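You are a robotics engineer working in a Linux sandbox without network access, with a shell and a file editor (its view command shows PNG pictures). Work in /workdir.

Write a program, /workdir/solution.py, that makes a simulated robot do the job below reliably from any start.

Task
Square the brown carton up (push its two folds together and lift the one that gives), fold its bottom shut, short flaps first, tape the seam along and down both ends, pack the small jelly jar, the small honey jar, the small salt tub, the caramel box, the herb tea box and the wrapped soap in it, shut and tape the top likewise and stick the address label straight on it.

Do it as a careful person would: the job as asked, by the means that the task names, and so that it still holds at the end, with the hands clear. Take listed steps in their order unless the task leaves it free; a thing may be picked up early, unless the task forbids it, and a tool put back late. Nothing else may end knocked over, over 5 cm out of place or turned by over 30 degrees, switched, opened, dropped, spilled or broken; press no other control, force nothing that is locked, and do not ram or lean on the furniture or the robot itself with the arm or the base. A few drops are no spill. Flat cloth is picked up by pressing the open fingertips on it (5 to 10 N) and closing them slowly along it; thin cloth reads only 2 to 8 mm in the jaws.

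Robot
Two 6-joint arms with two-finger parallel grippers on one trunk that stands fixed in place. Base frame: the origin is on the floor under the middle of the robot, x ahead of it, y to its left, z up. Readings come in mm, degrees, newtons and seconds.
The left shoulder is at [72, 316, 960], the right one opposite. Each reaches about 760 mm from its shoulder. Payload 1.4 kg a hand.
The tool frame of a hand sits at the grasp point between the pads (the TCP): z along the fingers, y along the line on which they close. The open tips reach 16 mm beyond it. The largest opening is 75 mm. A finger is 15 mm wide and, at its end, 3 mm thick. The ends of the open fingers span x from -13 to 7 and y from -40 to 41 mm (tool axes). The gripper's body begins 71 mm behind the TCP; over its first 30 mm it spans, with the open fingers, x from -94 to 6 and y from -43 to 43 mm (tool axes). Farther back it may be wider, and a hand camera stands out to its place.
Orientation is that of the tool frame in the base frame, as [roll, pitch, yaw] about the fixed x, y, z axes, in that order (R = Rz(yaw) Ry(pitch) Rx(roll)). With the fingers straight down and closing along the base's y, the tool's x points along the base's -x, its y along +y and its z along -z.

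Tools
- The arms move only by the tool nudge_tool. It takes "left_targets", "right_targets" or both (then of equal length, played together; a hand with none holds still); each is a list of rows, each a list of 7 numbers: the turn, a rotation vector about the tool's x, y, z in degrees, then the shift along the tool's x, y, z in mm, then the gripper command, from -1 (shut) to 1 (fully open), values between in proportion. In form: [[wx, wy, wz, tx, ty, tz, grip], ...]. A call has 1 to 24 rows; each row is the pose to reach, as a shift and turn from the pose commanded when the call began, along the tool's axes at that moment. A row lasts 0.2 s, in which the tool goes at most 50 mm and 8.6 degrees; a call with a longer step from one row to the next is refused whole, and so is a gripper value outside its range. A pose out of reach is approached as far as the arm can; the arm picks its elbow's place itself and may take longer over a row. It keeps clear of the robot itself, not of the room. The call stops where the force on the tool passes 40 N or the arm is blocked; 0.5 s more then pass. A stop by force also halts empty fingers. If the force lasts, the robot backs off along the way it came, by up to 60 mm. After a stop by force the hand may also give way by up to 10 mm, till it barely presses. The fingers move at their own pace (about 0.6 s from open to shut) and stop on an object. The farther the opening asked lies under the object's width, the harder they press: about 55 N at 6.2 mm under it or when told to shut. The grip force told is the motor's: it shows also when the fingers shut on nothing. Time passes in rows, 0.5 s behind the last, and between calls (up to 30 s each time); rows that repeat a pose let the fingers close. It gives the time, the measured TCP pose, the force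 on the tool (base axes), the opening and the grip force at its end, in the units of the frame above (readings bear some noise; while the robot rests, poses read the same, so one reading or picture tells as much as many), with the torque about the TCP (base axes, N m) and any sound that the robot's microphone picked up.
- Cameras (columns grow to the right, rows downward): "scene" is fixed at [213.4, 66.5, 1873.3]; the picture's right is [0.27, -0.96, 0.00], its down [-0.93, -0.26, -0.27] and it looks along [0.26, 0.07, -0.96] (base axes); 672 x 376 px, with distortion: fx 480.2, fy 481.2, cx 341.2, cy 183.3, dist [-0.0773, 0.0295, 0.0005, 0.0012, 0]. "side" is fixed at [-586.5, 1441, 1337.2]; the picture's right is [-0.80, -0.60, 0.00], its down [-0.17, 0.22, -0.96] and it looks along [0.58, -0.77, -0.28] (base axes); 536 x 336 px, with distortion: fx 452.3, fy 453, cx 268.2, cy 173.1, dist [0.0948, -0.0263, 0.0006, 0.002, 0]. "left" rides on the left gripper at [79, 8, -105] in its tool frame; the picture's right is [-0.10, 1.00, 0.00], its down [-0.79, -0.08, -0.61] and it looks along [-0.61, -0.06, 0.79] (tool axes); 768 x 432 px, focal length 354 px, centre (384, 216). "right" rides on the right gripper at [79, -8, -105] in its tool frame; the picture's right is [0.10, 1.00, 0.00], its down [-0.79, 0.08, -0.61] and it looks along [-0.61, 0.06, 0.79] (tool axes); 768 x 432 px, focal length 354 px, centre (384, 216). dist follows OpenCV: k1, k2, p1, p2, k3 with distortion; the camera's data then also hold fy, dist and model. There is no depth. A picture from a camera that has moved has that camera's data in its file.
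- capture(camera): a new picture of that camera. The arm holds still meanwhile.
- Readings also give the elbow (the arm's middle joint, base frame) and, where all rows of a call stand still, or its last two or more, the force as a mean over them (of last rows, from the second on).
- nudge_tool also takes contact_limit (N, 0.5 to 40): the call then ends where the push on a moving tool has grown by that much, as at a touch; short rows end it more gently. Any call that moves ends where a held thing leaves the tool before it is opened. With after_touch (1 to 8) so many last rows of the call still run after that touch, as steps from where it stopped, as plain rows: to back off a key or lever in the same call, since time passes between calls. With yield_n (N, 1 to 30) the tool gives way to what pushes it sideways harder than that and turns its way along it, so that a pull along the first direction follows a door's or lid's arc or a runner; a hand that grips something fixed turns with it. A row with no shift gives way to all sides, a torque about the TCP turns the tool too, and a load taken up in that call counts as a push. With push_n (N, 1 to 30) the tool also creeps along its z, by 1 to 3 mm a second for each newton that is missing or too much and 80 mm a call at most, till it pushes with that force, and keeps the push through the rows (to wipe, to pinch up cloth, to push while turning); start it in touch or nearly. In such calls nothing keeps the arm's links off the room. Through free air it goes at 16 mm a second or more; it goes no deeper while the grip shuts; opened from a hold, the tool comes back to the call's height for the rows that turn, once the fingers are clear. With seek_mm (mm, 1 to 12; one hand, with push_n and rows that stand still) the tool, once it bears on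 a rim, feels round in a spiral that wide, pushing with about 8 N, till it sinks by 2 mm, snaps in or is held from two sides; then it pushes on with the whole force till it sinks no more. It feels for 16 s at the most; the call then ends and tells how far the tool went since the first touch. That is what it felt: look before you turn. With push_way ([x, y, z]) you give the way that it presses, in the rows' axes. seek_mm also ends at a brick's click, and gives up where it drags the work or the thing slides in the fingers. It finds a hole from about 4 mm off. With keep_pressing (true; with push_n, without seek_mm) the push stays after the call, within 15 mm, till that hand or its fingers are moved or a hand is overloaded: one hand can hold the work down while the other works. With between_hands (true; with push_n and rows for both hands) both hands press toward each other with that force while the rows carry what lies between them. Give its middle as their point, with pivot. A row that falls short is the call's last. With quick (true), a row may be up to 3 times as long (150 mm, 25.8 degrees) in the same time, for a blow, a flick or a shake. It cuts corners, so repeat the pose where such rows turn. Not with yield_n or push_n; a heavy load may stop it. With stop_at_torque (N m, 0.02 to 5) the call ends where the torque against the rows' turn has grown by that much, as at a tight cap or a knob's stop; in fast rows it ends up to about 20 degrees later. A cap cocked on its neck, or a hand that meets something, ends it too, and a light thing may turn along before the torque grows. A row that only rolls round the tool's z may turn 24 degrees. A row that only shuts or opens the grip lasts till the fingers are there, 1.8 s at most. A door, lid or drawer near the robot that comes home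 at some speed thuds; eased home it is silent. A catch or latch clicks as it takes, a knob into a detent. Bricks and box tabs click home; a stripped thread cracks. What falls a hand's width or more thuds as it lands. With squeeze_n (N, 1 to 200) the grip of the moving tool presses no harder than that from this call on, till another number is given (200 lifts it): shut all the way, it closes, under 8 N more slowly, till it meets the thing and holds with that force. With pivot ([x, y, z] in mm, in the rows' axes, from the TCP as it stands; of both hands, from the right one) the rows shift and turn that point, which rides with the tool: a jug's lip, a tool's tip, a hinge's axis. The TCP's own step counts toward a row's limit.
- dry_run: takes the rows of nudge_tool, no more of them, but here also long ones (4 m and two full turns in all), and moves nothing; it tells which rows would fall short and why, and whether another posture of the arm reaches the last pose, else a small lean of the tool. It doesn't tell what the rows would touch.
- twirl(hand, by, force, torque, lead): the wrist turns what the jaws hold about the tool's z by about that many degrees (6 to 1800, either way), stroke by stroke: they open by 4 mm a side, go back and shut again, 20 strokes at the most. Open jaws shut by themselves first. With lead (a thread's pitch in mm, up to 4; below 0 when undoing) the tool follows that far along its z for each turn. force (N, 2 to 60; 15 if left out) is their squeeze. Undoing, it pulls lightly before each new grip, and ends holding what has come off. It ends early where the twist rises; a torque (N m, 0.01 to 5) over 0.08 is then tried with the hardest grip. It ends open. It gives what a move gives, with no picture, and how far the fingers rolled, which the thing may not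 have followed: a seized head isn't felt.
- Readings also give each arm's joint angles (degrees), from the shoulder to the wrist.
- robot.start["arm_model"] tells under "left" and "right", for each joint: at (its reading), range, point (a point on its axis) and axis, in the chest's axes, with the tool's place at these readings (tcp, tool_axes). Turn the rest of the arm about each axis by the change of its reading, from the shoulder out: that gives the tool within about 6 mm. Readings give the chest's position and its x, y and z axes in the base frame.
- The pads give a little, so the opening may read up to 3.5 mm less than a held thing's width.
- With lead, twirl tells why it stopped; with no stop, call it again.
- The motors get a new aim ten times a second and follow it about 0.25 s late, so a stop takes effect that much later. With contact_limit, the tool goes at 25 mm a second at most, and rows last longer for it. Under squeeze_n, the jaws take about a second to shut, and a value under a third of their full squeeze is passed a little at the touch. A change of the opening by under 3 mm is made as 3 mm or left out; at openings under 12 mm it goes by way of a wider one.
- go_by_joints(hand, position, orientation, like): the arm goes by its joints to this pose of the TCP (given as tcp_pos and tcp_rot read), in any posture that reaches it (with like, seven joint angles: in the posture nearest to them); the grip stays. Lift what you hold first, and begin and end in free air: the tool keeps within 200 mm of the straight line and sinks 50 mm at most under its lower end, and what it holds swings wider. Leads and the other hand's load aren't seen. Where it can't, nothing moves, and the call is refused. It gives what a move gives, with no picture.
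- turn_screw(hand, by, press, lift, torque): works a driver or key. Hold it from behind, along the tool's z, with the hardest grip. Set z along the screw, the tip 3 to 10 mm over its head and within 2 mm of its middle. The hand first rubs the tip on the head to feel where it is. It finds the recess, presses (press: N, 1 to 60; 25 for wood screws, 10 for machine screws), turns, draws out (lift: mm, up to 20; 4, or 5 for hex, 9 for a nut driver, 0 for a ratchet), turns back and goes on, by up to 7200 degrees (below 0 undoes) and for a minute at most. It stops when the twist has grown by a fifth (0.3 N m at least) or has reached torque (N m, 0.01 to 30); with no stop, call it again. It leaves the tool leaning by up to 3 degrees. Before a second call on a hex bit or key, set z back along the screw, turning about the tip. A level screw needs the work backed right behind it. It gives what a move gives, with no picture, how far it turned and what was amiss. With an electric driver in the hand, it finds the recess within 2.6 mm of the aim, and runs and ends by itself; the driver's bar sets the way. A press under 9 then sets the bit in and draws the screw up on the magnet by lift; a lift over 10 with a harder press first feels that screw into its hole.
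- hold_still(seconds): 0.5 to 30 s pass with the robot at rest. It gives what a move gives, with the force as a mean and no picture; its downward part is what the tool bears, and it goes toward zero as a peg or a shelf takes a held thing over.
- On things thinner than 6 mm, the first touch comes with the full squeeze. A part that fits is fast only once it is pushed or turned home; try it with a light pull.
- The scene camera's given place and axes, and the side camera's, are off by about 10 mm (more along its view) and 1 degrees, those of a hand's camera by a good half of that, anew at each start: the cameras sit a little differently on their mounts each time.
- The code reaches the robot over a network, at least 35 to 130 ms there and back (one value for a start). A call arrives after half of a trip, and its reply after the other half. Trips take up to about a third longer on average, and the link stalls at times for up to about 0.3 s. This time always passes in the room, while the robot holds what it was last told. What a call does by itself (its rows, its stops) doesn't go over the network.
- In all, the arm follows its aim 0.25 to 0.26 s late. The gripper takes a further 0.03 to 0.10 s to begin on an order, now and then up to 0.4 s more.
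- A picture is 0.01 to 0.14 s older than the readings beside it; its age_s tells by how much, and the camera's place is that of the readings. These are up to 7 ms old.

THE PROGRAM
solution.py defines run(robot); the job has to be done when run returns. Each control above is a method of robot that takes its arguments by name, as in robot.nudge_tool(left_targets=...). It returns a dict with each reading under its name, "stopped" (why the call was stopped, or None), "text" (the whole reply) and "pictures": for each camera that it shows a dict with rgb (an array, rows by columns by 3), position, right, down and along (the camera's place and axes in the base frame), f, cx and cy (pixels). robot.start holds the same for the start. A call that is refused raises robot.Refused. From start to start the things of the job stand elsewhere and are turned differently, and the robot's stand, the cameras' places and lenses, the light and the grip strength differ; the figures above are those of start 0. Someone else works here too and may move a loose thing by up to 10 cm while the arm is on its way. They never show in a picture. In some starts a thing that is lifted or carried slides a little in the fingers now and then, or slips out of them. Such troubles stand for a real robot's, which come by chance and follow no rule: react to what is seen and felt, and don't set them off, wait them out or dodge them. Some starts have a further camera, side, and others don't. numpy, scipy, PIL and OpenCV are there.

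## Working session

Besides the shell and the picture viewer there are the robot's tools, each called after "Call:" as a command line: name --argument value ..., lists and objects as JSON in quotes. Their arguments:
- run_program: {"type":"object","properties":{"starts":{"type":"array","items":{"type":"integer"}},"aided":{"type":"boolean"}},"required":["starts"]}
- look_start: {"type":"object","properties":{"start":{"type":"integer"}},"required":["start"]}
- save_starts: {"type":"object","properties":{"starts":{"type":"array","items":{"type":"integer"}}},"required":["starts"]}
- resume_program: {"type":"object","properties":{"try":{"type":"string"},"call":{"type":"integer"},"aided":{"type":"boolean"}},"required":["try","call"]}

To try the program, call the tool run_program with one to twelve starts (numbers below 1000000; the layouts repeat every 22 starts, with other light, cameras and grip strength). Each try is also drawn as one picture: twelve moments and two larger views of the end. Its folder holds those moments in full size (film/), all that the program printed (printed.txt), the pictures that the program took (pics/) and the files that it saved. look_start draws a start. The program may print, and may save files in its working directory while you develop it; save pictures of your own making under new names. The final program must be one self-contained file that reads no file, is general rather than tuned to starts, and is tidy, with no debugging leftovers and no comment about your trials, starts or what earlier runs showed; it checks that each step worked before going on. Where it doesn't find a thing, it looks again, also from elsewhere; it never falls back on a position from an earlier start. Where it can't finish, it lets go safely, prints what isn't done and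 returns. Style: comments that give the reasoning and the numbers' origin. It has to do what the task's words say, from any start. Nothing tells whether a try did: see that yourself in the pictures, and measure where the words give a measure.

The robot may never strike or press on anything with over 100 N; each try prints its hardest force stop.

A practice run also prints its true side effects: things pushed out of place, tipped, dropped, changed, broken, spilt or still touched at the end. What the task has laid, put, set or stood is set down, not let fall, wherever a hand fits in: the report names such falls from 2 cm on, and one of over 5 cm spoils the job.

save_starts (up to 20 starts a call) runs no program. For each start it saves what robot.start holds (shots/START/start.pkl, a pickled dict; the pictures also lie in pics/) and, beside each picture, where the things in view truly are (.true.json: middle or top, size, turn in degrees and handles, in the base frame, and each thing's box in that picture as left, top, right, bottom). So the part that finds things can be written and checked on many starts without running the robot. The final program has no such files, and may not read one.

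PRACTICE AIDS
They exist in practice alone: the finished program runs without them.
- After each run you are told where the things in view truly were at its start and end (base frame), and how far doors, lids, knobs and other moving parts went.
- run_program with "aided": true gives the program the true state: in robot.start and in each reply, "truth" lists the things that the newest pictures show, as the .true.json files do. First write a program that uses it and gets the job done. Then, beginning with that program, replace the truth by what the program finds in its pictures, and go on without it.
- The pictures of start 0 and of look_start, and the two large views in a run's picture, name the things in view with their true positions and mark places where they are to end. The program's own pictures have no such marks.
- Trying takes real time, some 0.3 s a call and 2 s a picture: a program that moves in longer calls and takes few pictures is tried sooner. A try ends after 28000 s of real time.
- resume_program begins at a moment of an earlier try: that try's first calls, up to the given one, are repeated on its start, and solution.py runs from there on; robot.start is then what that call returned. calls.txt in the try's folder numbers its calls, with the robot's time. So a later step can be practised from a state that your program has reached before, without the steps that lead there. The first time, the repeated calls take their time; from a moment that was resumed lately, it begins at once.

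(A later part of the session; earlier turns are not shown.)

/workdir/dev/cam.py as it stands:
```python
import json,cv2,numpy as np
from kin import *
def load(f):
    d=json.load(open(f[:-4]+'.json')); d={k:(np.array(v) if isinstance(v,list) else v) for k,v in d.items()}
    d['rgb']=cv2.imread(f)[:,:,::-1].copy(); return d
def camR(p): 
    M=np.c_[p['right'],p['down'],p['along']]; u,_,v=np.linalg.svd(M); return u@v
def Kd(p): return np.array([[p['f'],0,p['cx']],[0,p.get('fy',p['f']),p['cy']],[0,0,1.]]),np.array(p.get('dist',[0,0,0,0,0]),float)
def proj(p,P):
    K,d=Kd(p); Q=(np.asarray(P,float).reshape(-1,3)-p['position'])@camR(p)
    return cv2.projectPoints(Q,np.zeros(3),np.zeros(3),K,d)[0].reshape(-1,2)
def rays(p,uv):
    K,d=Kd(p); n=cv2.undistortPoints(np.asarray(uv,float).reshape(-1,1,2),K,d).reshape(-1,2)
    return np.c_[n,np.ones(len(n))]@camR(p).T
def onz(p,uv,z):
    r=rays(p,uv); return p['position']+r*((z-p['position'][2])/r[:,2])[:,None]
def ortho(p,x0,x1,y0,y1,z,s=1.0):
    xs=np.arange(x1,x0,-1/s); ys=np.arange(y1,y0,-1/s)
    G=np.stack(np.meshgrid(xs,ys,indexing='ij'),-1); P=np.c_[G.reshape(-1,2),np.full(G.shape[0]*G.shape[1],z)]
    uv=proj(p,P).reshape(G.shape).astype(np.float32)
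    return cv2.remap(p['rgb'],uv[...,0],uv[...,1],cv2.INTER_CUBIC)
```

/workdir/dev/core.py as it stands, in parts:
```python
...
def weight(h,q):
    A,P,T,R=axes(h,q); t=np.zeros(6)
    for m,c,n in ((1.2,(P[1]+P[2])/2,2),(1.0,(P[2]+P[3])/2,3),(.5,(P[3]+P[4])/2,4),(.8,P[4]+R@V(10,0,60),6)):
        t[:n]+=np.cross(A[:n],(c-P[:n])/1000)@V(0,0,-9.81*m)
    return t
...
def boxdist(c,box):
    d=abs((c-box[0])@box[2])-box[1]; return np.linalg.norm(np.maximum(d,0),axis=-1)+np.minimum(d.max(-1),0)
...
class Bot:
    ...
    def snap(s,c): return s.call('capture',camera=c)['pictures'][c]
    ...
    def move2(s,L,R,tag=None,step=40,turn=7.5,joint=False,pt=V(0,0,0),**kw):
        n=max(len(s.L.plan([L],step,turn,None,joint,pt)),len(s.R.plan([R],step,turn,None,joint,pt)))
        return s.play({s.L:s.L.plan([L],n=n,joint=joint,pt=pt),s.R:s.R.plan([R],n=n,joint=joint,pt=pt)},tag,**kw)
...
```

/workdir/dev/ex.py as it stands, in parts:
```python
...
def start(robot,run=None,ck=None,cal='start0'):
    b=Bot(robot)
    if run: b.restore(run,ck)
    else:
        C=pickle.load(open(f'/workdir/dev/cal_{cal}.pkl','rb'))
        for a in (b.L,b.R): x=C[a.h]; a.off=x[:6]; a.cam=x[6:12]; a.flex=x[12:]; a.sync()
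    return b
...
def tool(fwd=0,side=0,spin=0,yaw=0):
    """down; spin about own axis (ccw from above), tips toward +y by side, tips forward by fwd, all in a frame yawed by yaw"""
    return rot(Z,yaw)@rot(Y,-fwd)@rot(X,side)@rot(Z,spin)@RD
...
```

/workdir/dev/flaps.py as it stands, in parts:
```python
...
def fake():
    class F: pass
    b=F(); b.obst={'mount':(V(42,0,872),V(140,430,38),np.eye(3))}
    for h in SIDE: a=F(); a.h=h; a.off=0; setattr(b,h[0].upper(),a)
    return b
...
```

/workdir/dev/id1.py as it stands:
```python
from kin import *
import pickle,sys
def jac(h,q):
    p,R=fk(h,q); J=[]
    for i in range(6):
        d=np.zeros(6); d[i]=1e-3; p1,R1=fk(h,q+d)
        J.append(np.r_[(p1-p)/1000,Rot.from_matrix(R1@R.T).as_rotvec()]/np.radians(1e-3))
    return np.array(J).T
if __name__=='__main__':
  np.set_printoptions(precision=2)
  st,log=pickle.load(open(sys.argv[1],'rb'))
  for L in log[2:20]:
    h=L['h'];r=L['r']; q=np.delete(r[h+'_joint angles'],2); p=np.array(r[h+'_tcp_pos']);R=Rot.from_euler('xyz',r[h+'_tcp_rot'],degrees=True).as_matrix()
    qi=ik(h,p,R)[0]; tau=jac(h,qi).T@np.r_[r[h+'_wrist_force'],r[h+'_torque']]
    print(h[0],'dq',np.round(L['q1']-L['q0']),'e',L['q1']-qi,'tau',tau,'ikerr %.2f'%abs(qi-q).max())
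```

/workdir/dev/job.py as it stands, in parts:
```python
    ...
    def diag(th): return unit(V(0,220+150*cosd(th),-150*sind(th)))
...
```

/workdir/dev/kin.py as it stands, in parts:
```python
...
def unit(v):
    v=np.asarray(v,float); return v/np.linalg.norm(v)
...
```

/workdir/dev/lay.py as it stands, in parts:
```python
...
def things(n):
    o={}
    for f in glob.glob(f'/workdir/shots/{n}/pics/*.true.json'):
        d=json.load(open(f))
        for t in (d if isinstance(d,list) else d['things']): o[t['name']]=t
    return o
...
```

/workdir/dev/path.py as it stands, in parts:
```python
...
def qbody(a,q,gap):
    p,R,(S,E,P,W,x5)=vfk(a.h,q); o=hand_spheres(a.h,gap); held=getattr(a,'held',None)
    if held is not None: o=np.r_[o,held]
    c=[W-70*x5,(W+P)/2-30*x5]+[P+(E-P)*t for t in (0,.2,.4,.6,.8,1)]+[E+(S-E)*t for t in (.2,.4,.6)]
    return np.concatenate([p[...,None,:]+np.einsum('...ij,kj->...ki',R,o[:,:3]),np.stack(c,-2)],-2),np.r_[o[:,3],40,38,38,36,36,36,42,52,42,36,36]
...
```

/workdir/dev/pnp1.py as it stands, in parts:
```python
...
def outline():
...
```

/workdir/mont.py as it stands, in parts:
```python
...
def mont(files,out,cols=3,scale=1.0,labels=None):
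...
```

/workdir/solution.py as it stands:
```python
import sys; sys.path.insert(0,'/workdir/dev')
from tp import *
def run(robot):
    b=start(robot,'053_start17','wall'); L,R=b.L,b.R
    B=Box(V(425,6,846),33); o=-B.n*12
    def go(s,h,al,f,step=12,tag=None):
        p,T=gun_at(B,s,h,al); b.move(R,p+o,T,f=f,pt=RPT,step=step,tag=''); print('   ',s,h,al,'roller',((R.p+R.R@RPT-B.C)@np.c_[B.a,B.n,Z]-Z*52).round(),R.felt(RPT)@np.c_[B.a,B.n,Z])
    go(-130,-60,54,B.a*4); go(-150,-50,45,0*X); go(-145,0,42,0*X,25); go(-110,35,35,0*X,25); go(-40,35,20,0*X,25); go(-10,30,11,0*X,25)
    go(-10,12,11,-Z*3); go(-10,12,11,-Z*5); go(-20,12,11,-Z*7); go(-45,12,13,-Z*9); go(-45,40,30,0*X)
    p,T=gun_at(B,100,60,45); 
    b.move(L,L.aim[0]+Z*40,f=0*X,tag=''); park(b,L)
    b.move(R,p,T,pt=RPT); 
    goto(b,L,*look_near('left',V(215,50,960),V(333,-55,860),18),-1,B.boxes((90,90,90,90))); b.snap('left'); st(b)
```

View /workdir/start0/pics/000_scene.png

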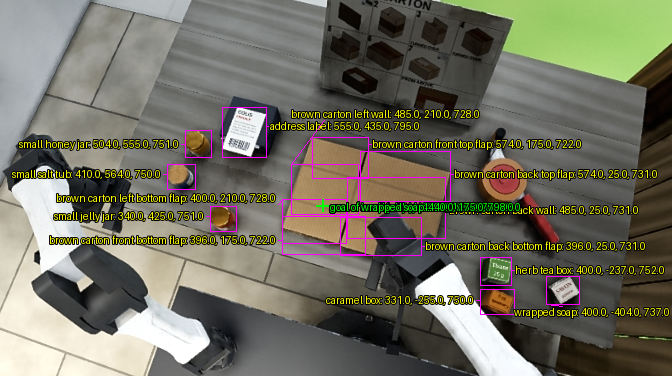

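```bash
cd /workdir; cat mont.py; cd dev; python3 lay.py; cd ..; python3 - <<'E'
import sys; sys.path.insert(0,'dev')
from lay import things
import json
for k,t in things(0).items(): print(json.dumps(t)[:260])
E
```

```text
import sys,cv2,numpy as np
def mont(files,out,cols=3,scale=1.0,labels=None):
    ims=[cv2.imread(f) if isinstance(f,str) else f for f in files]
    h=max(i.shape[0] for i in ims); w=max(i.shape[1] for i in ims)
    rows=(len(ims)+cols-1)//cols
    M=np.zeros((rows*h,cols*w,3),np.uint8)
    for k,i in enumerate(ims):
        i=i.copy()
        t=labels[k] if labels else (files[k][-32:] if isinstance(files[k],str) else str(k))
        cv2.putText(i,t,(4,14),0,0.5,(0,0,0),3);cv2.putText(i,t,(4,14),0,0.5,(0,255,255),1)
        M[k//cols*h:k//cols*h+i.shape[0],k%cols*w:k%cols*w+i.shape[1]]=i
    if scale!=1: M=cv2.resize(M,None,fx=scale,fy=scale,interpolation=cv2.INTER_AREA if scale<1 else cv2.INTER_CUBIC)
    cv2.imwrite(out,M)
if __name__=='__main__':
    mont(sys.argv[4:],sys.argv[1],int(sys.argv[2]),float(sys.argv[3]))
{"name": "brown carton", "centre": [485.0, 175.0, 722.0], "size": [220.0, 101.0, 4.0], "yaw": -90.0, "tilt": 0, "foot_top_z": [720.0, 723.0], "box": [32, 242, 184, 294]}
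{"name": "small jelly jar", "centre": [340.0, 425.0, 751.0], "size": [52.0, 51.0, 62.0], "yaw": -107.0, "tilt": 0, "foot_top_z": [720.0, 782.0], "box": [181, 155, 253, 227]}
{"name": "brown carton inside", "top": [440.0, 175.0, 798.0], "size": [208.0, 138.0], "yaw": -90.0}
{"name": "small honey jar", "centre": [504.0, 555.0, 751.0], "size": [52.0, 51.0, 62.0], "yaw": -140.0, "tilt": 0, "foot_top_z": [720.0, 782.0], "box": [341, 264, 383, 320]}
{"name": "small salt tub", "centre": [410.0, 564.0, 750.0], "size": [51.0, 50.0, 60.0], "yaw": 30.0, "tilt": 0, "foot_top_z": [720.0, 780.0], "box": [335, 201, 384, 269]}
{"name": "caramel box", "centre": [331.0, -255.0, 750.0], "size": [52.0, 40.0, 60.0], "yaw": 83.0, "tilt": 0, "foot_top_z": [720.0, 780.0]}
{"name": "herb tea box", "centre": [400.0, -237.0, 752.0], "size": [50.0, 50.0, 64.0], "yaw": -87.0, "tilt": 0, "foot_top_z": [720.0, 784.0]}
{"name": "wrapped soap", "centre": [400.0, -404.0, 737.0], "size": [54.0, 42.0, 34.0], "yaw": -46.0, "tilt": 0, "foot_top_z": [720.0, 754.0]}
{"name": "address label", "centre": [555.0, 435.0, 795.0], "size": [76.0, 114.0, 0.0], "yaw": -90.0, "tilt": 0, "foot_top_z": [794.0, 796.0], "box": [292, 321, 311, 366]}
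{"name": "brown carton back bottom flap", "centre": [396.0, 25.0, 731.0], "handles": [[366.0, -11.0, 731.0]], "moves": "turns", "axis": [0.0, -1.0, 0.0], "pivot": [434.0, 25.0, 731.0], "now": 0.0, "shut_open": [90.0, 0.0], "box": [0, 217, 33, 255]}
{"name": "brown carton back wall", "centre": [485.0, 25.0, 731.0], "moves": "turns", "axis": [-1.0, 0.0, 0.0], "pivot": [485.0, -85.0, 729.0], "now": 178.0, "shut_open": [90.0, 0.0], "box": [0, 251, 84, 305]}
{"name": "brown carton front bottom flap", "centre": [396.0, 175.0, 722.0], "handles": [[366.0, 211.0, 722.0]], "moves": "turns", "axis": [0.0, 1.0, 0.0], "pivot": [434.0, 175.0, 722.0], "now": 0.0, "shut_open": [90.0, 0.0], "box": [0, 194, 147, 249]}
{"name": "brown carton left bottom flap", "centre": [400.0, 210.0, 728.0], "handles": [[370.0, 186.0, 729.0]], "moves": "turns", "axis": [0.0, -1.0, 0.03], "pivot": [438.0, 210.0, 728.0], "now": 0.0, "shut_open": [90.0, 0.0], "box": [0, 199, 147, 255]}
{"name": "brown carton back top flap", "centre": [574.0, 25.0, 731.0], "handles": [[604.0, 25.0, 731.0]], "moves": "turns", "axis": [0.0, 1.0, 0.0], "pivot": [536.0, 25.0, 731.0], "now": 0.0, "shut_open": [90.0, 0.0], "box": [0, 302, 110, 335]}
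{"name": "brown carton left wall", "centre": [485.0, 210.0, 728.0], "moves": "turns", "axis": [-1.0, 0.0, 0.0], "pivot": [485.0, 135.0, 729.0], "now": 2.0, "shut_open": [90.0, 0.0], "box": [37, 246, 182, 301]}
{"name": "brown carton front top flap", "centre": [574.0, 175.0, 722.0], "handles": [[604.0, 175.0, 722.0]], "moves": "turns", "axis": [0.0, -1.0, 0.0], "pivot": [536.0, 175.0, 722.0], "now": 0.0, "shut_open": [90.0, 0.0], "box": [83, 294, 191, 327]}
```

View /workdir/v/a.png

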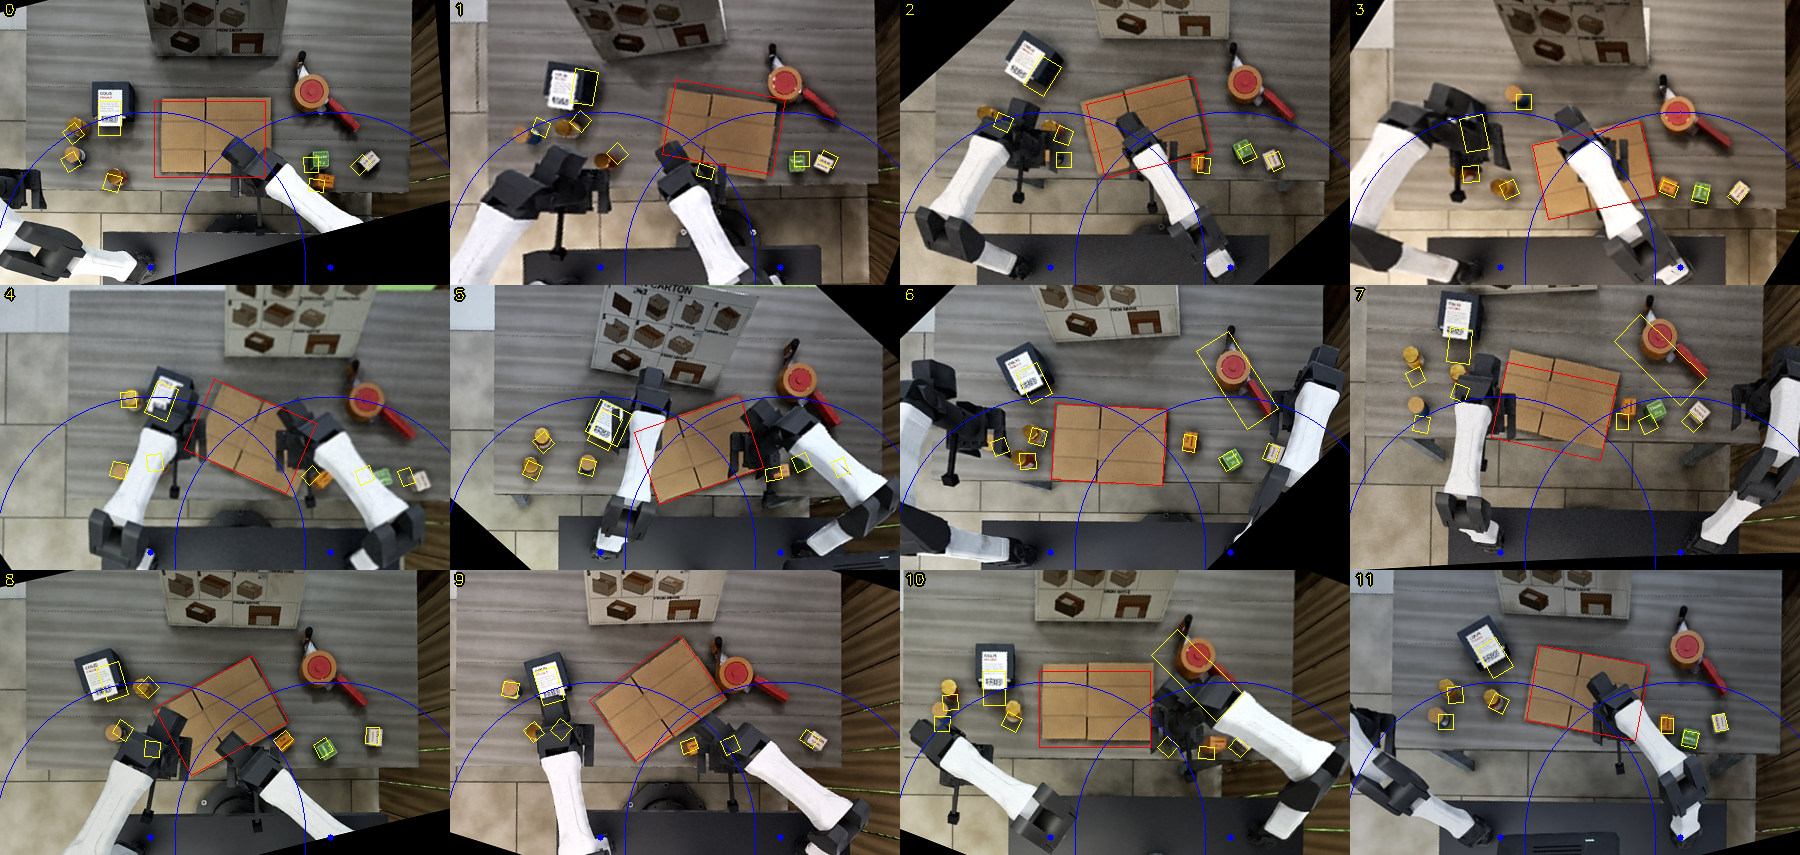

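View /workdir/v/b.png

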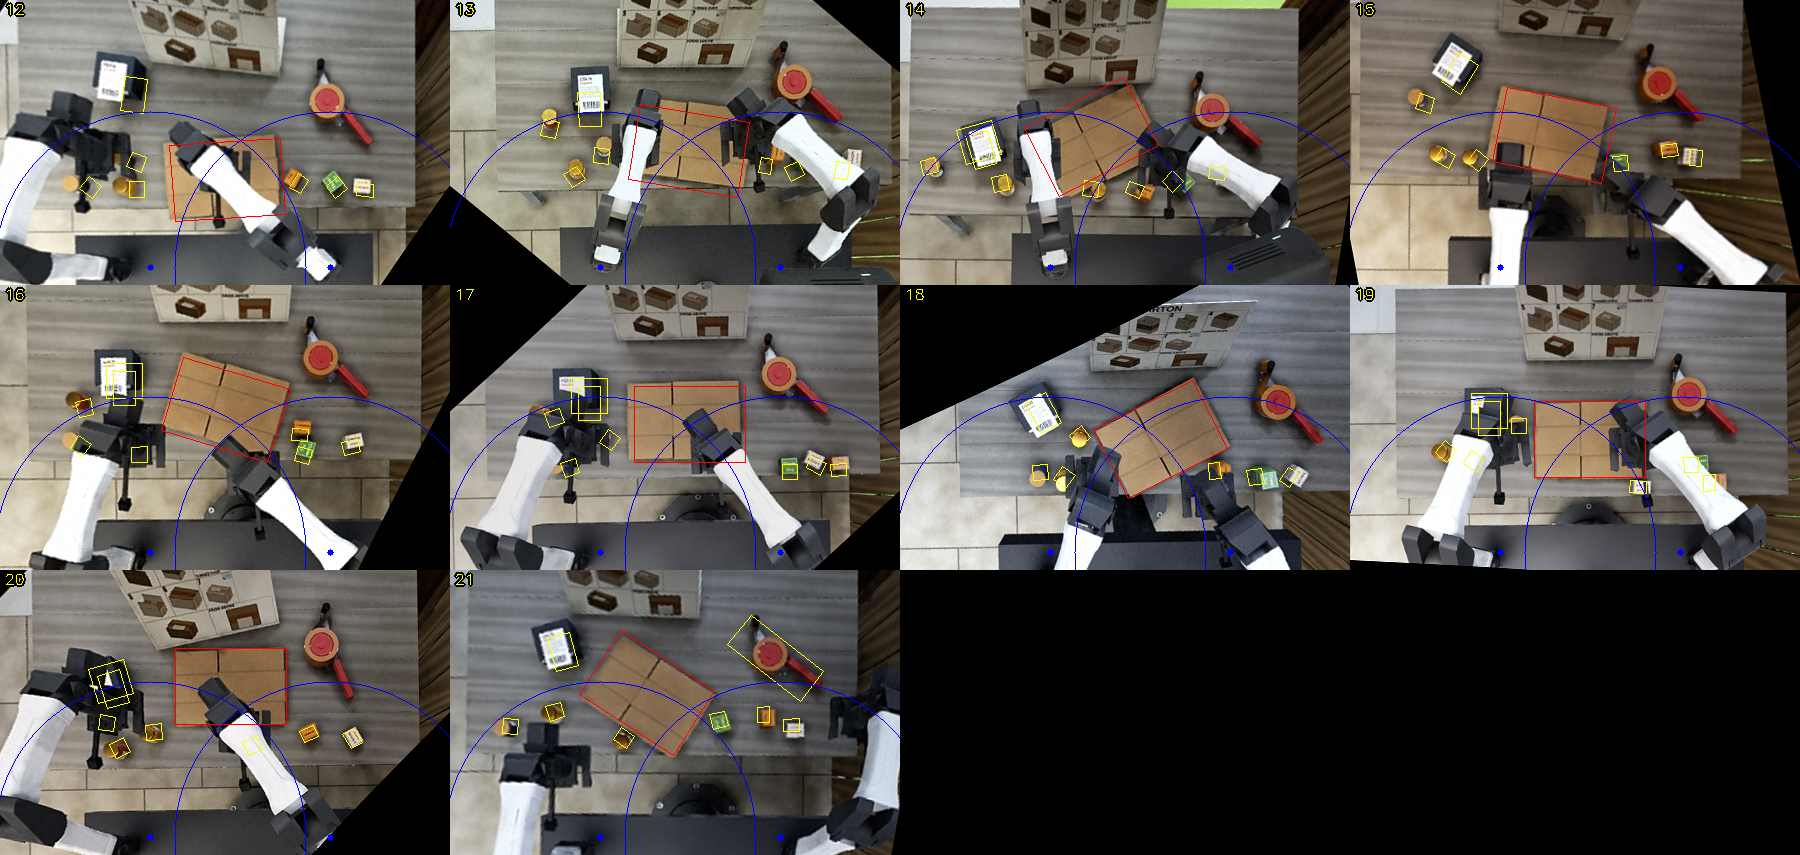

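```bash
cd /workdir; python3 - <<'E'
import cv2,sys
from mont import mont
fs=[(n,h) for n,h in ((1,'left'),(2,'right'),(4,'left'),(5,'right'),(9,'left'),(14,'right'),(18,'right'),(20,'left'))]
mont([cv2.imread(f'shots/{n}/pics/000_{h}.png')[::-1,::-1].copy() for n,h in fs],'v/a.png',2,1,[f'{n}{h}' for n,h in fs])
sys.path.insert(0,'dev')
from lay import *
for n in (0,22,1,23,2,24,3,25):
    T=things(n); print(n,[(k[:9],t.get('centre'),t.get('yaw')) for k,t in T.items() if k in('brown carton','address label','small salt tub','wrapped soap')])
names=set()
for n in range(26): names|=set(things(n))
print(sorted(names))
E
```

```text
0 [('brown car', [485.0, 175.0, 722.0], -90.0), ('small sal', [410.0, 564.0, 750.0], 30.0), ('wrapped s', [400.0, -404.0, 737.0], -46.0), ('address l', [555.0, 435.0, 795.0], -90.0)]
22 [('brown car', [485.0, 175.0, 722.0], -90.0), ('small sal', [410.0, 564.0, 750.0], 30.0), ('wrapped s', [400.0, -404.0, 737.0], -46.0), ('address l', [555.0, 435.0, 795.0], -90.0)]
1 [('brown car', [539.0, -40.0, 722.0], -100.0), ('small sal', [525.0, 496.0, 750.0], 70.0), ('wrapped s', [419.0, -461.0, 737.0], -116.0), ('address l', [659.0, 353.0, 795.0], -99.0)]
23 [('brown car', [539.0, -40.0, 722.0], -100.0), ('small sal', [525.0, 496.0, 750.0], 70.0), ('wrapped s', [419.0, -461.0, 737.0], -116.0), ('address l', [659.0, 353.0, 795.0], -99.0)]
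2 [('brown car', [505.0, 40.0, 722.0], -76.0), ('small sal', [417.0, 254.0, 750.0], -90.0), ('wrapped s', [412.0, -453.0, 737.0], -157.0), ('address l', [698.0, 325.0, 795.0], -122.0)]
24 [('brown car', [505.0, 40.0, 722.0], -76.0), ('small sal', [417.0, 254.0, 750.0], -90.0), ('wrapped s', [412.0, -453.0, 737.0], -157.0), ('address l', [698.0, 325.0, 795.0], -122.0)]
3 [('brown car', [364.0, 57.0, 722.0], -78.0), ('small sal', [610.0, 220.0, 750.0], 178.0), ('wrapped s', [303.0, -492.0, 737.0], 139.0), ('address l', [504.0, 385.0, 795.0], -78.0)]
25 [('brown car', [364.0, 57.0, 722.0], -78.0), ('small sal', [610.0, 221.0, 750.0], 178.0), ('wrapped s', [303.0, -492.0, 737.0], 139.0), ('address l', [503.0, 386.0, 795.0], -78.0)]
['address label', 'brown carton', 'brown carton back bottom flap', 'brown carton back top flap', 'brown carton back wall', 'brown carton front bottom flap', 'brown carton front top flap', 'brown carton inside', 'brown carton left bottom flap', 'brown carton left top flap', 'brown carton left wall', 'brown carton right bottom flap', 'caramel box', 'herb tea box', 'label feeder', 'red tape gun', 'small honey jar', 'small jelly jar', 'small salt tub', 'wrapped soap']
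```

View /workdir/v/a.png

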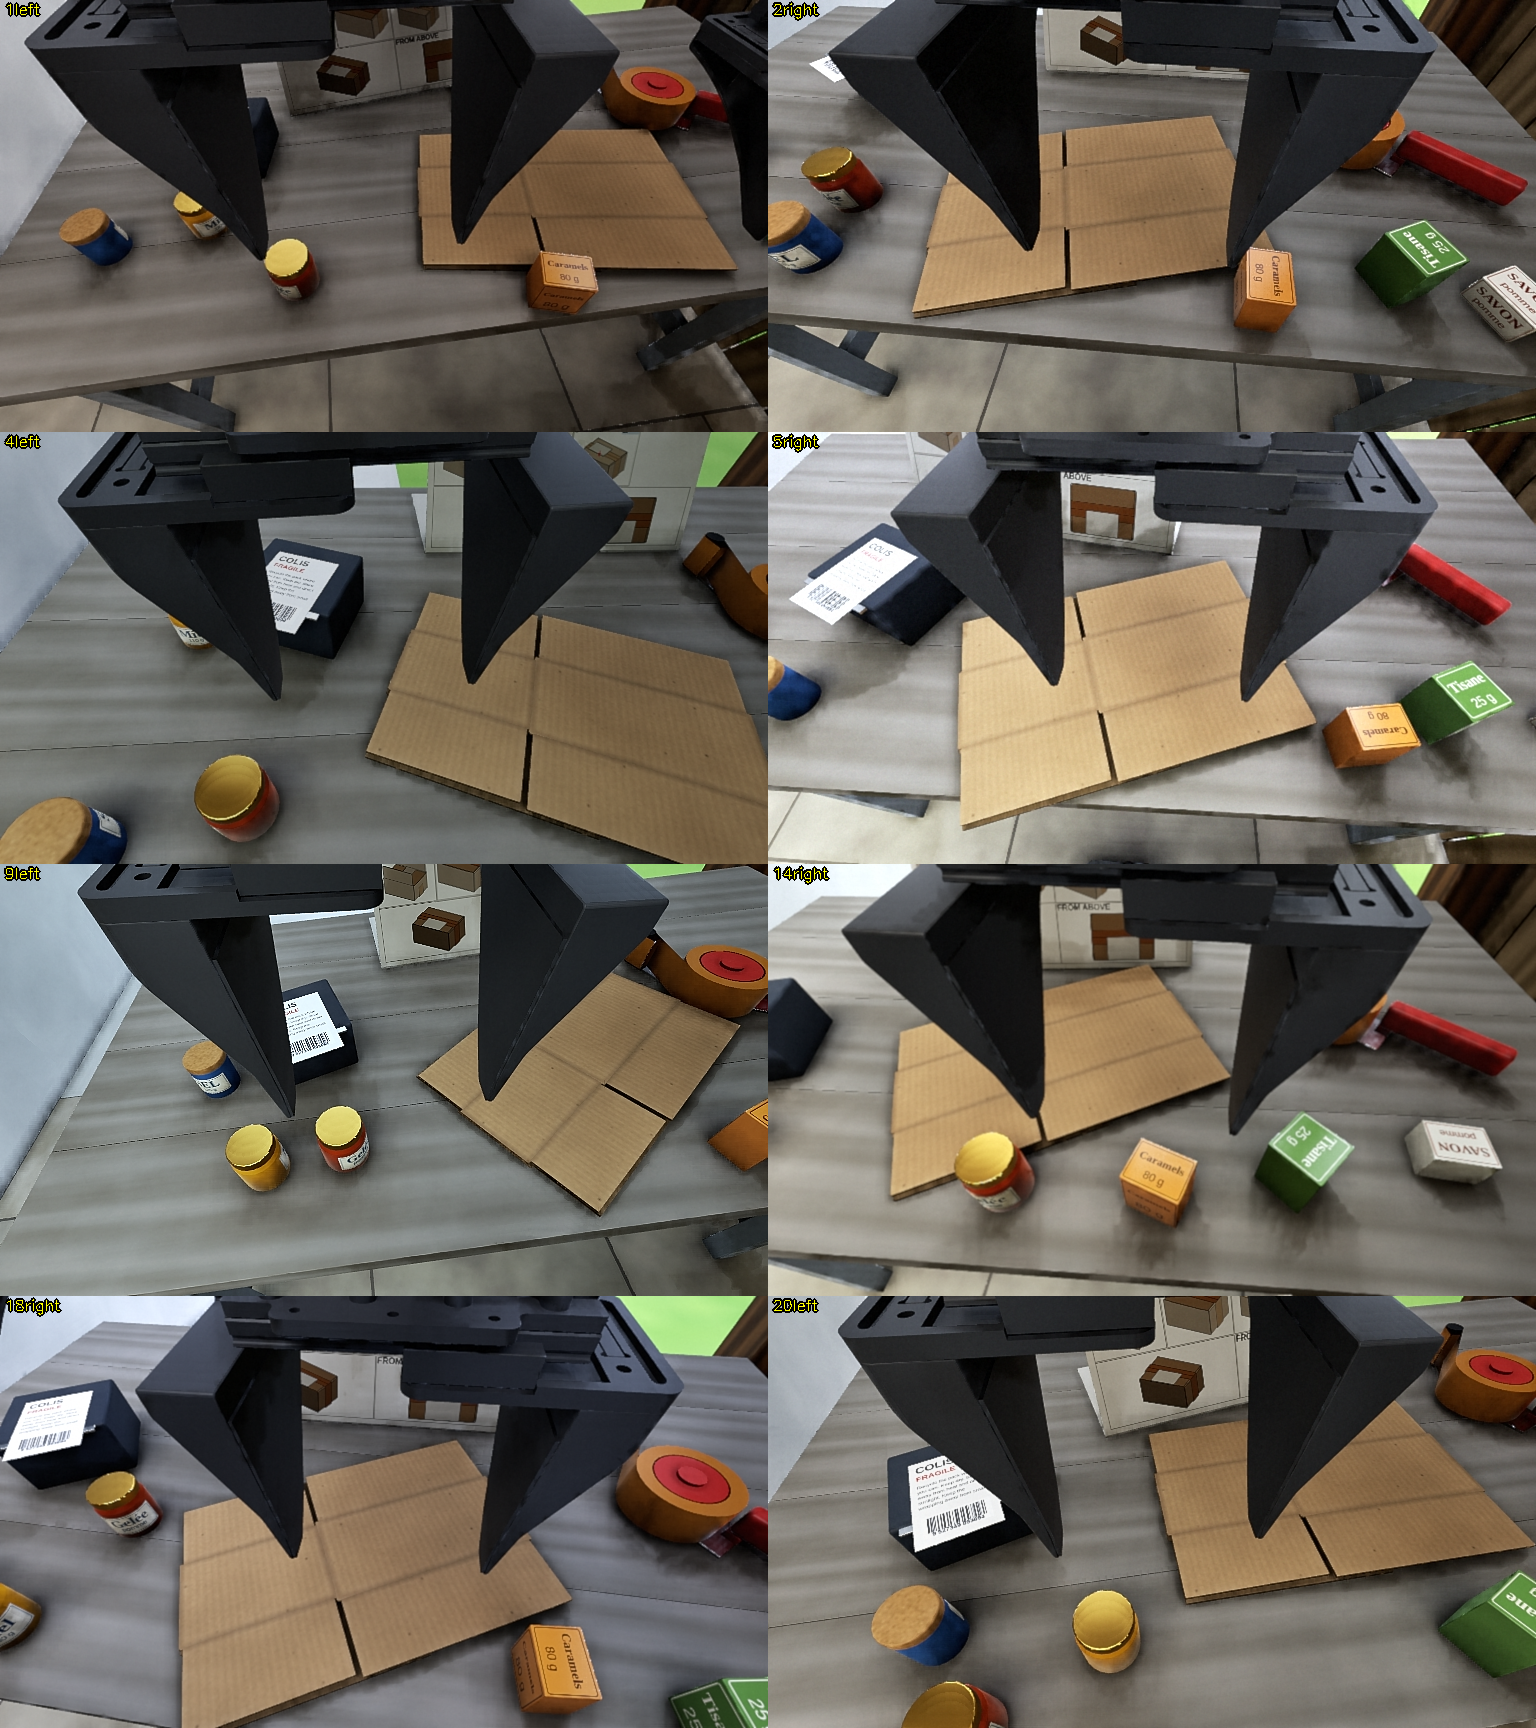

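```bash
cd /workdir/dev; ls ../runs | head -12 | tr '\n' ' '; time python3 cal1.py 009_start0 009_start17 2>&1 | tail -40; cat ../runs/009_start0/solution.py
```

```text
003_start0 004_start0 005_start0 006_start0 007_start0 008_start0 009_start0 009_start17 010_start0 011_start0 012_start17 013_start17 009_start0 left 22
  off        rms px 1.14 pos 2.9 rot 0.47
  grav       rms px 1.09 pos 2.2 rot 0.37
  grav+dir   rms px 0.79 pos 2.0 rot 0.28
  grav+play  rms px 0.96 pos 2.2 rot 0.34
  grav+scale rms px 1.01 pos 2.2 rot 0.32
  all        rms px 0.60 pos 1.8 rot 0.28
     off [-0.69  0.86 -0.78  1.17 -1.18 -0.15] cam [ 9.2   2.87  2.56  0.14 -0.41 -0.29] 
      [ 0.    0.44  0.61 -0.44 -1.74  0.05] [-0.15 -0.04  0.   -0.02 -0.05 -0.08] [ 0.   -1.16  0.08  0.28  0.89  0.13] [-0.31 -0.38 -0.27 -0.41  0.59 -0.11]
009_start0 right 22
  off        rms px 1.12 pos 2.8 rot 0.42
  grav       rms px 1.03 pos 2.6 rot 0.34
  grav+dir   rms px 0.85 pos 2.9 rot 0.35
  grav+play  rms px 1.00 pos 2.5 rot 0.35
  grav+scale rms px 1.02 pos 2.3 rot 0.33
  all        rms px 0.78 pos 2.9 rot 0.38
     off [-0.09 -1.02 -0.18 -0.96  0.13  2.16] cam [-0.42  7.84  4.21  1.15 -1.   -0.28] 
      [ 0.   -2.04  2.28 -0.36 -2.19 -0.64] [-0.14 -0.04 -0.01 -0.02 -0.06  0.01] [ 0.    2.75 -0.57  0.38  0.77  0.1 ] [ 0.2   1.48 -0.14 -0.19  0.35 -0.03]
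009_start17 left 22
  off        rms px 1.29 pos 5.4 rot 0.82
  grav       rms px 0.90 pos 3.2 rot 0.49
  grav+dir   rms px 0.73 pos 2.8 rot 0.42
  grav+play  rms px 0.89 pos 3.1 rot 0.46
  grav+scale rms px 0.79 pos 2.6 rot 0.41
  all        rms px 0.61 pos 2.4 rot 0.35
     off [-0.17  1.77 -0.97  2.79  0.24 -1.04] cam [ 1.95  0.98  5.11 -0.11 -0.28  0.17] 
      [ 0.    1.08 -1.6   0.27  1.85 -0.19] [-0.1  -0.06 -0.04 -0.05 -0.05 -0.09] [-0.   -1.11 -0.45  0.25 -0.08  0.38] [-0.9  -1.43 -0.18  0.    0.68 -0.22]
009_start17 right 22
  off        rms px 1.96 pos 9.9 rot 1.08
  grav       rms px 1.61 pos 6.8 rot 0.71
  grav+dir   rms px 1.54 pos 6.3 rot 0.72
  grav+play  rms px 1.57 pos 6.3 rot 0.72
  grav+scale rms px 1.51 pos 6.7 rot 0.74
  all        rms px 1.40 pos 7.1 rot 0.79
     off [ 0.   -4.34  2.55 -4.41  0.16  0.97] cam [-8.88 -1.79  0.22  0.63 -0.55 -0.66] 
      [ 0.    0.34 -0.16  0.8  -5.71 -0.88] [-0.11 -0.02  0.   -0.05 -0.01 -0.1 ] [-0.    1.69  0.71 -0.58  0.87 -0.09] [ 1.07  1.29  0.51  0.79 -0.96  0.17]
import sys,pickle; sys.path.insert(0,'/workdir/dev')
from lib import *
def run(robot):
    b=Bot(robot); b.verbose=False; rng=np.random.default_rng(1); log=[]
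    T={t['name']:t for t in robot.start['truth']}
    c=np.array(T['brown carton inside']['top']); yaw=T['brown carton inside']['yaw']; C=c+rot(Z,yaw+90)@V(45,-75,0); C[2]=730
    cmd={h:b.pose(h) for h in SIDE}
    def go(h,p,R):
        q0=ik(h,*cmd[h])[0]; q1=ik(h,p,R)[0]
        for k in range(1,80):
            P=[fk(h,q0+(q1-q0)*i/k) for i in range(k+1)]
            if all(np.linalg.norm(a[0]-b[0])<45 and np.degrees(Rot.from_matrix(a[1].T@b[1]).magnitude())<8 for a,b in zip(P,P[1:])): break
        P=P[1:]
        for i in range(0,k,24):
            p0,R0=cmd[h]
            r=b.call('nudge_tool',**{h+'_targets':[[*map(float,np.degrees(Rot.from_matrix(R0.T@R).as_rotvec())),*map(float,R0.T@(p-p0)),-1.0] for p,R in P[i:i+24]]})
            cmd[h]=P[i:i+24][-1]
            if r['stopped']: print(r['stopped'])
        log.append(dict(h=h,cmd=cmd[h],q0=q0,q1=q1,r={k:v for k,v in r.items() if k not in('pictures','truth')}))
    for h in SIDE: go(h,V(300,-SIDE[h]*420,1000),frame(-Z,y=Y))
    for h in SIDE:
        n=0
        while n<22:
            eye=C+V(rng.uniform(-280,30),-SIDE[h]*rng.uniform(-40,300),rng.uniform(200,420))
            p,R=look_pose(h,eye,C,rng.uniform(5,18)); R=rot(C-eye,rng.uniform(-40,40))@R; p=eye-R@CAM[h][0]
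            if ik(h,p,R)[1]<12 or p[2]<860 or p[0]<250: continue
            go(h,p,R); log[-1]['pic']=b.snap(h); n+=1
            if n%4==0:
                for j in range(3):
                    go(h,cmd[h][0]+rng.normal(size=3)*4,cmd[h][1])
        go(h,V(300,-SIDE[h]*420,1000),frame(-Z,y=Y))
    pickle.dump((robot.start,log),open('log.pkl','wb'))
real	0m14.503s
user	0m27.106s
sys	0m0.036s
```

```bash
cd /workdir
cat > dev/design.py <<'E'
from tp import *
from pnp1 import outline
import cv2
h='right'; rng=np.random.default_rng(0)
RC=np.c_[unit([.1,1,0]),unit([-.79,.08,-.61]),unit([-.61,.06,.79])]; TC=V(79,-8,-105)
M=np.zeros((432,768),np.uint8)
for P in([(270,165),(300,430),(60,430),(130,300)],[(500,170),(690,380),(690,430),(470,430)],[(60,340),(700,340),(700,432),(60,432)]): cv2.fillPoly(M,[np.array(P)],1)
P0,T0=outline(); P0=P0[::4]; T0=T0[::4]
def model(x,q):
    p,R=fk(h,q+x[:6]+x[12:18]*weight(h,q)); return p,R,p+R@(TC+x[6:9]),R@rv(x[9:12])@RC
sig=np.r_[[2]*6,[1]*3,[.6]*3,[.2]*3,[1.5]*3,3,3,.5]
def info(q,C):
    def px(x,e=np.zeros(6)):
        _,_,c,R=model(x,q); Rz=rot(Z,x[20]); Q=(P0@Rz.T+C+V(x[18],x[19],0)-c-e[:3])@(rv(e[3:])@R); Q2=Q+T0@R
        u=Q[:,:2]/Q[:,2:]*354+[384,216]; t=Q2[:,:2]/Q2[:,2:]*354+[384,216]-u; return u,t/np.linalg.norm(t,axis=1)[:,None],Q[:,2]
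    u,t,z=px(np.zeros(21)); n=np.c_[t[:,1],-t[:,0]]; ok=(z>50)&(u>10).all(1)&(u<[758,422]).all(1); ok[ok]=M[u[ok,1].astype(int),u[ok,0].astype(int)]==0
    if ok.mean()<.45: return None
    J=np.array([((px(np.eye(21)[i]*.01)[0]-u)*n).sum(1)[ok]/.01 for i in range(21)]).T
    E=np.array([((px(np.zeros(21),np.eye(6)[i]*.01)[0]-u)*n).sum(1)[ok]/.01 for i in range(6)]).T*V(1,1,1,.15,.15,.15)
    return J.T@np.linalg.solve(E@E.T+np.eye(ok.sum()),J)
b=fake(); W=[]
while len(W)<150:
    p=V(rng.uniform(330,620),rng.uniform(-450,80),rng.uniform(730,980)); R=ALL[rng.integers(len(ALL))]; q,m=ik(h,p,R)
    if m>8: W.append(np.array([(model(np.eye(21)[i]*.01,q)[0]-p)/.01 for i in range(21)]).T)
W=np.array(W); G_=np.einsum('nij,nik->jk',W,W)/len(W)
cand=[]
while len(cand)<500:
    p=V(rng.uniform(270,520),rng.uniform(-330,-20),rng.uniform(870,1080)).round(-1); par=(10*rng.integers(-3,5),10*rng.integers(-4,5),10*rng.integers(-10,13)); R=tool(*par); q,m=ik(h,p,R)
    if m<10: continue
    c,r=qbody(b.R,q,75)
    if (c[:,2]-r).min()<830 or (c[:,0]+r).max()>590 or (boxdist(c,b.obst['mount'])-r).min()<25: continue
    I=info(q,V(480,20,0))
    if I is not None: cand.append((p,par,q,I,(c[:,1]+r).max()))
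H=np.diag(1/sig**2); sel=[]
for k in range(8):
    v=[np.trace(G_@np.linalg.inv(H+c[3])) for c in cand]; i=np.argmin(v); H=H+cand[i][3]; sel.append(i); print(np.sqrt(v[i]).round(1),cand[i][0],cand[i][1],cand[i][2],round(cand[i][4]))
for n in(3,4,5):
    S=sel[:n]
    for it in range(3):
        for j in range(n):
            H=np.diag(1/sig**2)+sum(cand[i][3] for k,i in enumerate(S) if k!=j); v=[np.trace(G_@np.linalg.inv(H+c[3])) for c in cand]; S[j]=np.argmin(v)
    print(n,np.sqrt(min(v)).round(1))
    for i in S: print('   ',cand[i][0],tuple(map(int,cand[i][1])),cand[i][2],round(cand[i][4]))
E
cd dev; time python3 design.py; grep -n "def fake" -A8 flaps.py
```

```text
6.5 [430. -50. 880.] (np.int64(10), np.int64(30), np.int64(50)) [ 27.9  29.4  92.5  34.8  68.2 -20.2] 15
4.9 [ 280. -230.  970.] (np.int64(0), np.int64(40), np.int64(-40)) [-13.    2.7 117.6  70.4  51.2  23.2] -197
3.9 [350. -30. 880.] (np.int64(30), np.int64(40), np.int64(-30)) [ 28.8  10.  136.1 -10.3  67.7  56.8] 6
3.3 [330. -30. 900.] (np.int64(20), np.int64(-20), np.int64(30)) [ 53.7  39.7  72.4  73.4 117.5  28.7] 144
3.0 [ 340. -300.  950.] (np.int64(40), np.int64(20), np.int64(100)) [  -5.6  -34.4  148.1   28.    66.5 -104.7] -226
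2.8 [330. -30. 880.] (np.int64(40), np.int64(10), np.int64(100)) [ 61.5  13.1 126.4   9.4 118.3 -50.1] 76
2.7 [ 380. -320.  920.] (np.int64(0), np.int64(40), np.int64(60)) [-15.9  23.8  93.1  76.   51.8 -80.5] -272
2.6 [ 520. -110.  890.] (np.int64(20), np.int64(-20), np.int64(90)) [ 35.   58.4  45.9  71.4 117.7 -52.5] 68
3 3.5
    [510. -60. 920.] (30, -20, 110) [ 42.5  54.2  50.9  66.9 124.7 -64.6] 123
    [ 350. -310.  920.] (0, 40, 30) [-17.   22.   98.3  73.5  52.1 -51.7] -269
    [350. -30. 880.] (30, 40, -30) [ 28.8  10.  136.1 -10.3  67.7  56.8] 6
4 3.1
    [510. -60. 920.] (30, -20, 110) [ 42.5  54.2  50.9  66.9 124.7 -64.6] 123
    [ 350. -310.  920.] (0, 40, 30) [-17.   22.   98.3  73.5  52.1 -51.7] -269
    [350. -30. 880.] (30, 40, -30) [ 28.8  10.  136.1 -10.3  67.7  56.8] 6
    [ 270. -120.  960.] (30, -20, 20) [ 55.9   7.7 104.3  69.4 125.5  41.7] 49
5 2.9
    [500. -40. 950.] (40, 10, 90) [ 39.8  26.4  90.4  24.8 105.7 -59.4] 50
    [ 350. -310.  920.] (0, 40, 30) [-17.   22.   98.3  73.5  52.1 -51.7] -269
    [350. -30. 880.] (30, 40, -30) [ 28.8  10.  136.1 -10.3  67.7  56.8] 6
    [330. -30. 900.] (20, -20, 30) [ 53.7  39.7  72.4  73.4 117.5  28.7] 144
    [ 280. -250.  980.] (40, -10, 30) [ 34.5 -29.7 133.   47.4 120.1   0.1] -125
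85:def fake():
86-    class F: pass
87-    b=F(); b.obst={'mount':(V(42,0,872),V(140,430,38),np.eye(3))}
88-    for h in SIDE: a=F(); a.h=h; a.off=0; setattr(b,h[0].upper(),a)
89-    return b
90-if __name__=='__main__':
91-    b=fake()
92-    for C,A in((V(428,0,847),33),(V(430,0,847),15),(V(490,0,847),30),(V(490,-60,847),15),(V(490,0,777),30)):
93-        print(C,A); B=Box(C,A)
real	0m6.379s
user	0m6.504s
sys	0m0.056s
```

```bash
cd /workdir; cat > dev/sv.py <<'E'
from tp import *
def mir(h,p,par):
    k=SIDE[h]; return V(p[0],p[1]*k,p[2]),tool(par[0],par[1]*k,par[2]*k)
O1=((300,-430,990),(-10,0,0)); O2=((350,-310,930),(0,40,30)); O3=((290,-300,980),(40,-10,20)); O4=((340,-320,950),(40,20,100)); O5=((420,-330,950),(5,15,-35))
I1=((350,-30,890),(30,40,-30)); I2=((330,-40,910),(20,-20,30)); I3=((490,-40,950),(40,10,90))
SEQ=[(O1,O1),(O5,O5),(O2,I1),(O4,I2),(O4,I3),(O3,O4),(I2,O4),(I3,O3),(I1,O2)]
if __name__=='__main__':
    b=fake(); prev=None
    for s in SEQ:
        q={h:ik(h,*mir(h,*w)) for h,w in zip(SIDE,s)}
        if prev:
            B={h:qbody(a,prev[h][0]+(q[h][0]-prev[h][0])*np.linspace(0,1,15)[:,None],75) for h,a in zip(SIDE,(b.L,b.R))}
            d=(np.linalg.norm(B['left'][0][:,:,None]-B['right'][0][:,None],axis=-1)-B['left'][1][:,None]-B['right'][1]).min()
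            print(round(d),[(round(q[h][1]),round((boxdist(c,b.obst['mount'])-r).min()),round((c[...,2]-r).min()),round((c[...,0]+r).max())) for h,(c,r) in B.items()])
        prev=q
E
cd dev; python3 sv.py; cd ..; cat > solution.py <<'E'
import sys,time; sys.path.insert(0,'/workdir/dev')
from sv import *
def run(robot):
    t0=time.time(); b=Bot(robot); b.verbose=False; log=[]
    def shot(c):
        p=b.snap(c); log.append(dict(cam=c,n=b.n,pic={k:v for k,v in p.items() if k!='rgb'},r={k:v for k,v in b.r.items() if k!='pictures'},qc={a.h:a.qc for a in(b.L,b.R)},lag={a.h:a.lag for a in(b.L,b.R)}))
    prev=(None,None)
    for i,s in enumerate(SEQ):
        b.move2((*mir('left',*s[0]),1),(*mir('right',*s[1]),1),joint=True,step=44,turn=7.8)
        for h,w,v in zip(SIDE,s,prev):
            if w!=v: shot(h)
        if i==0: shot('scene')
        prev=s
    pickle.dump(({k:v for k,v in robot.start.items() if k!='pictures'},log),open('log.pkl','wb'))
    print('real',t0%10000,time.time()%10000,'sim',b.r['clock'])
E
```

```text
562 [(16, 108, 925, 550), (16, 108, 925, 550)]
268 [(12, 104, 896, 550), (40, 41, 850, 554)]
119 [(7, 70, 896, 493), (14, 41, 837, 436)]
119 [(7, 70, 911, 378), (59, 79, 878, 531)]
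229 [(39, 70, 911, 378), (7, 70, 911, 533)]
119 [(14, 79, 879, 423), (7, 70, 911, 378)]
119 [(59, 79, 878, 531), (39, 70, 911, 378)]
191 [(40, 41, 849, 531), (12, 88, 896, 493)]
```

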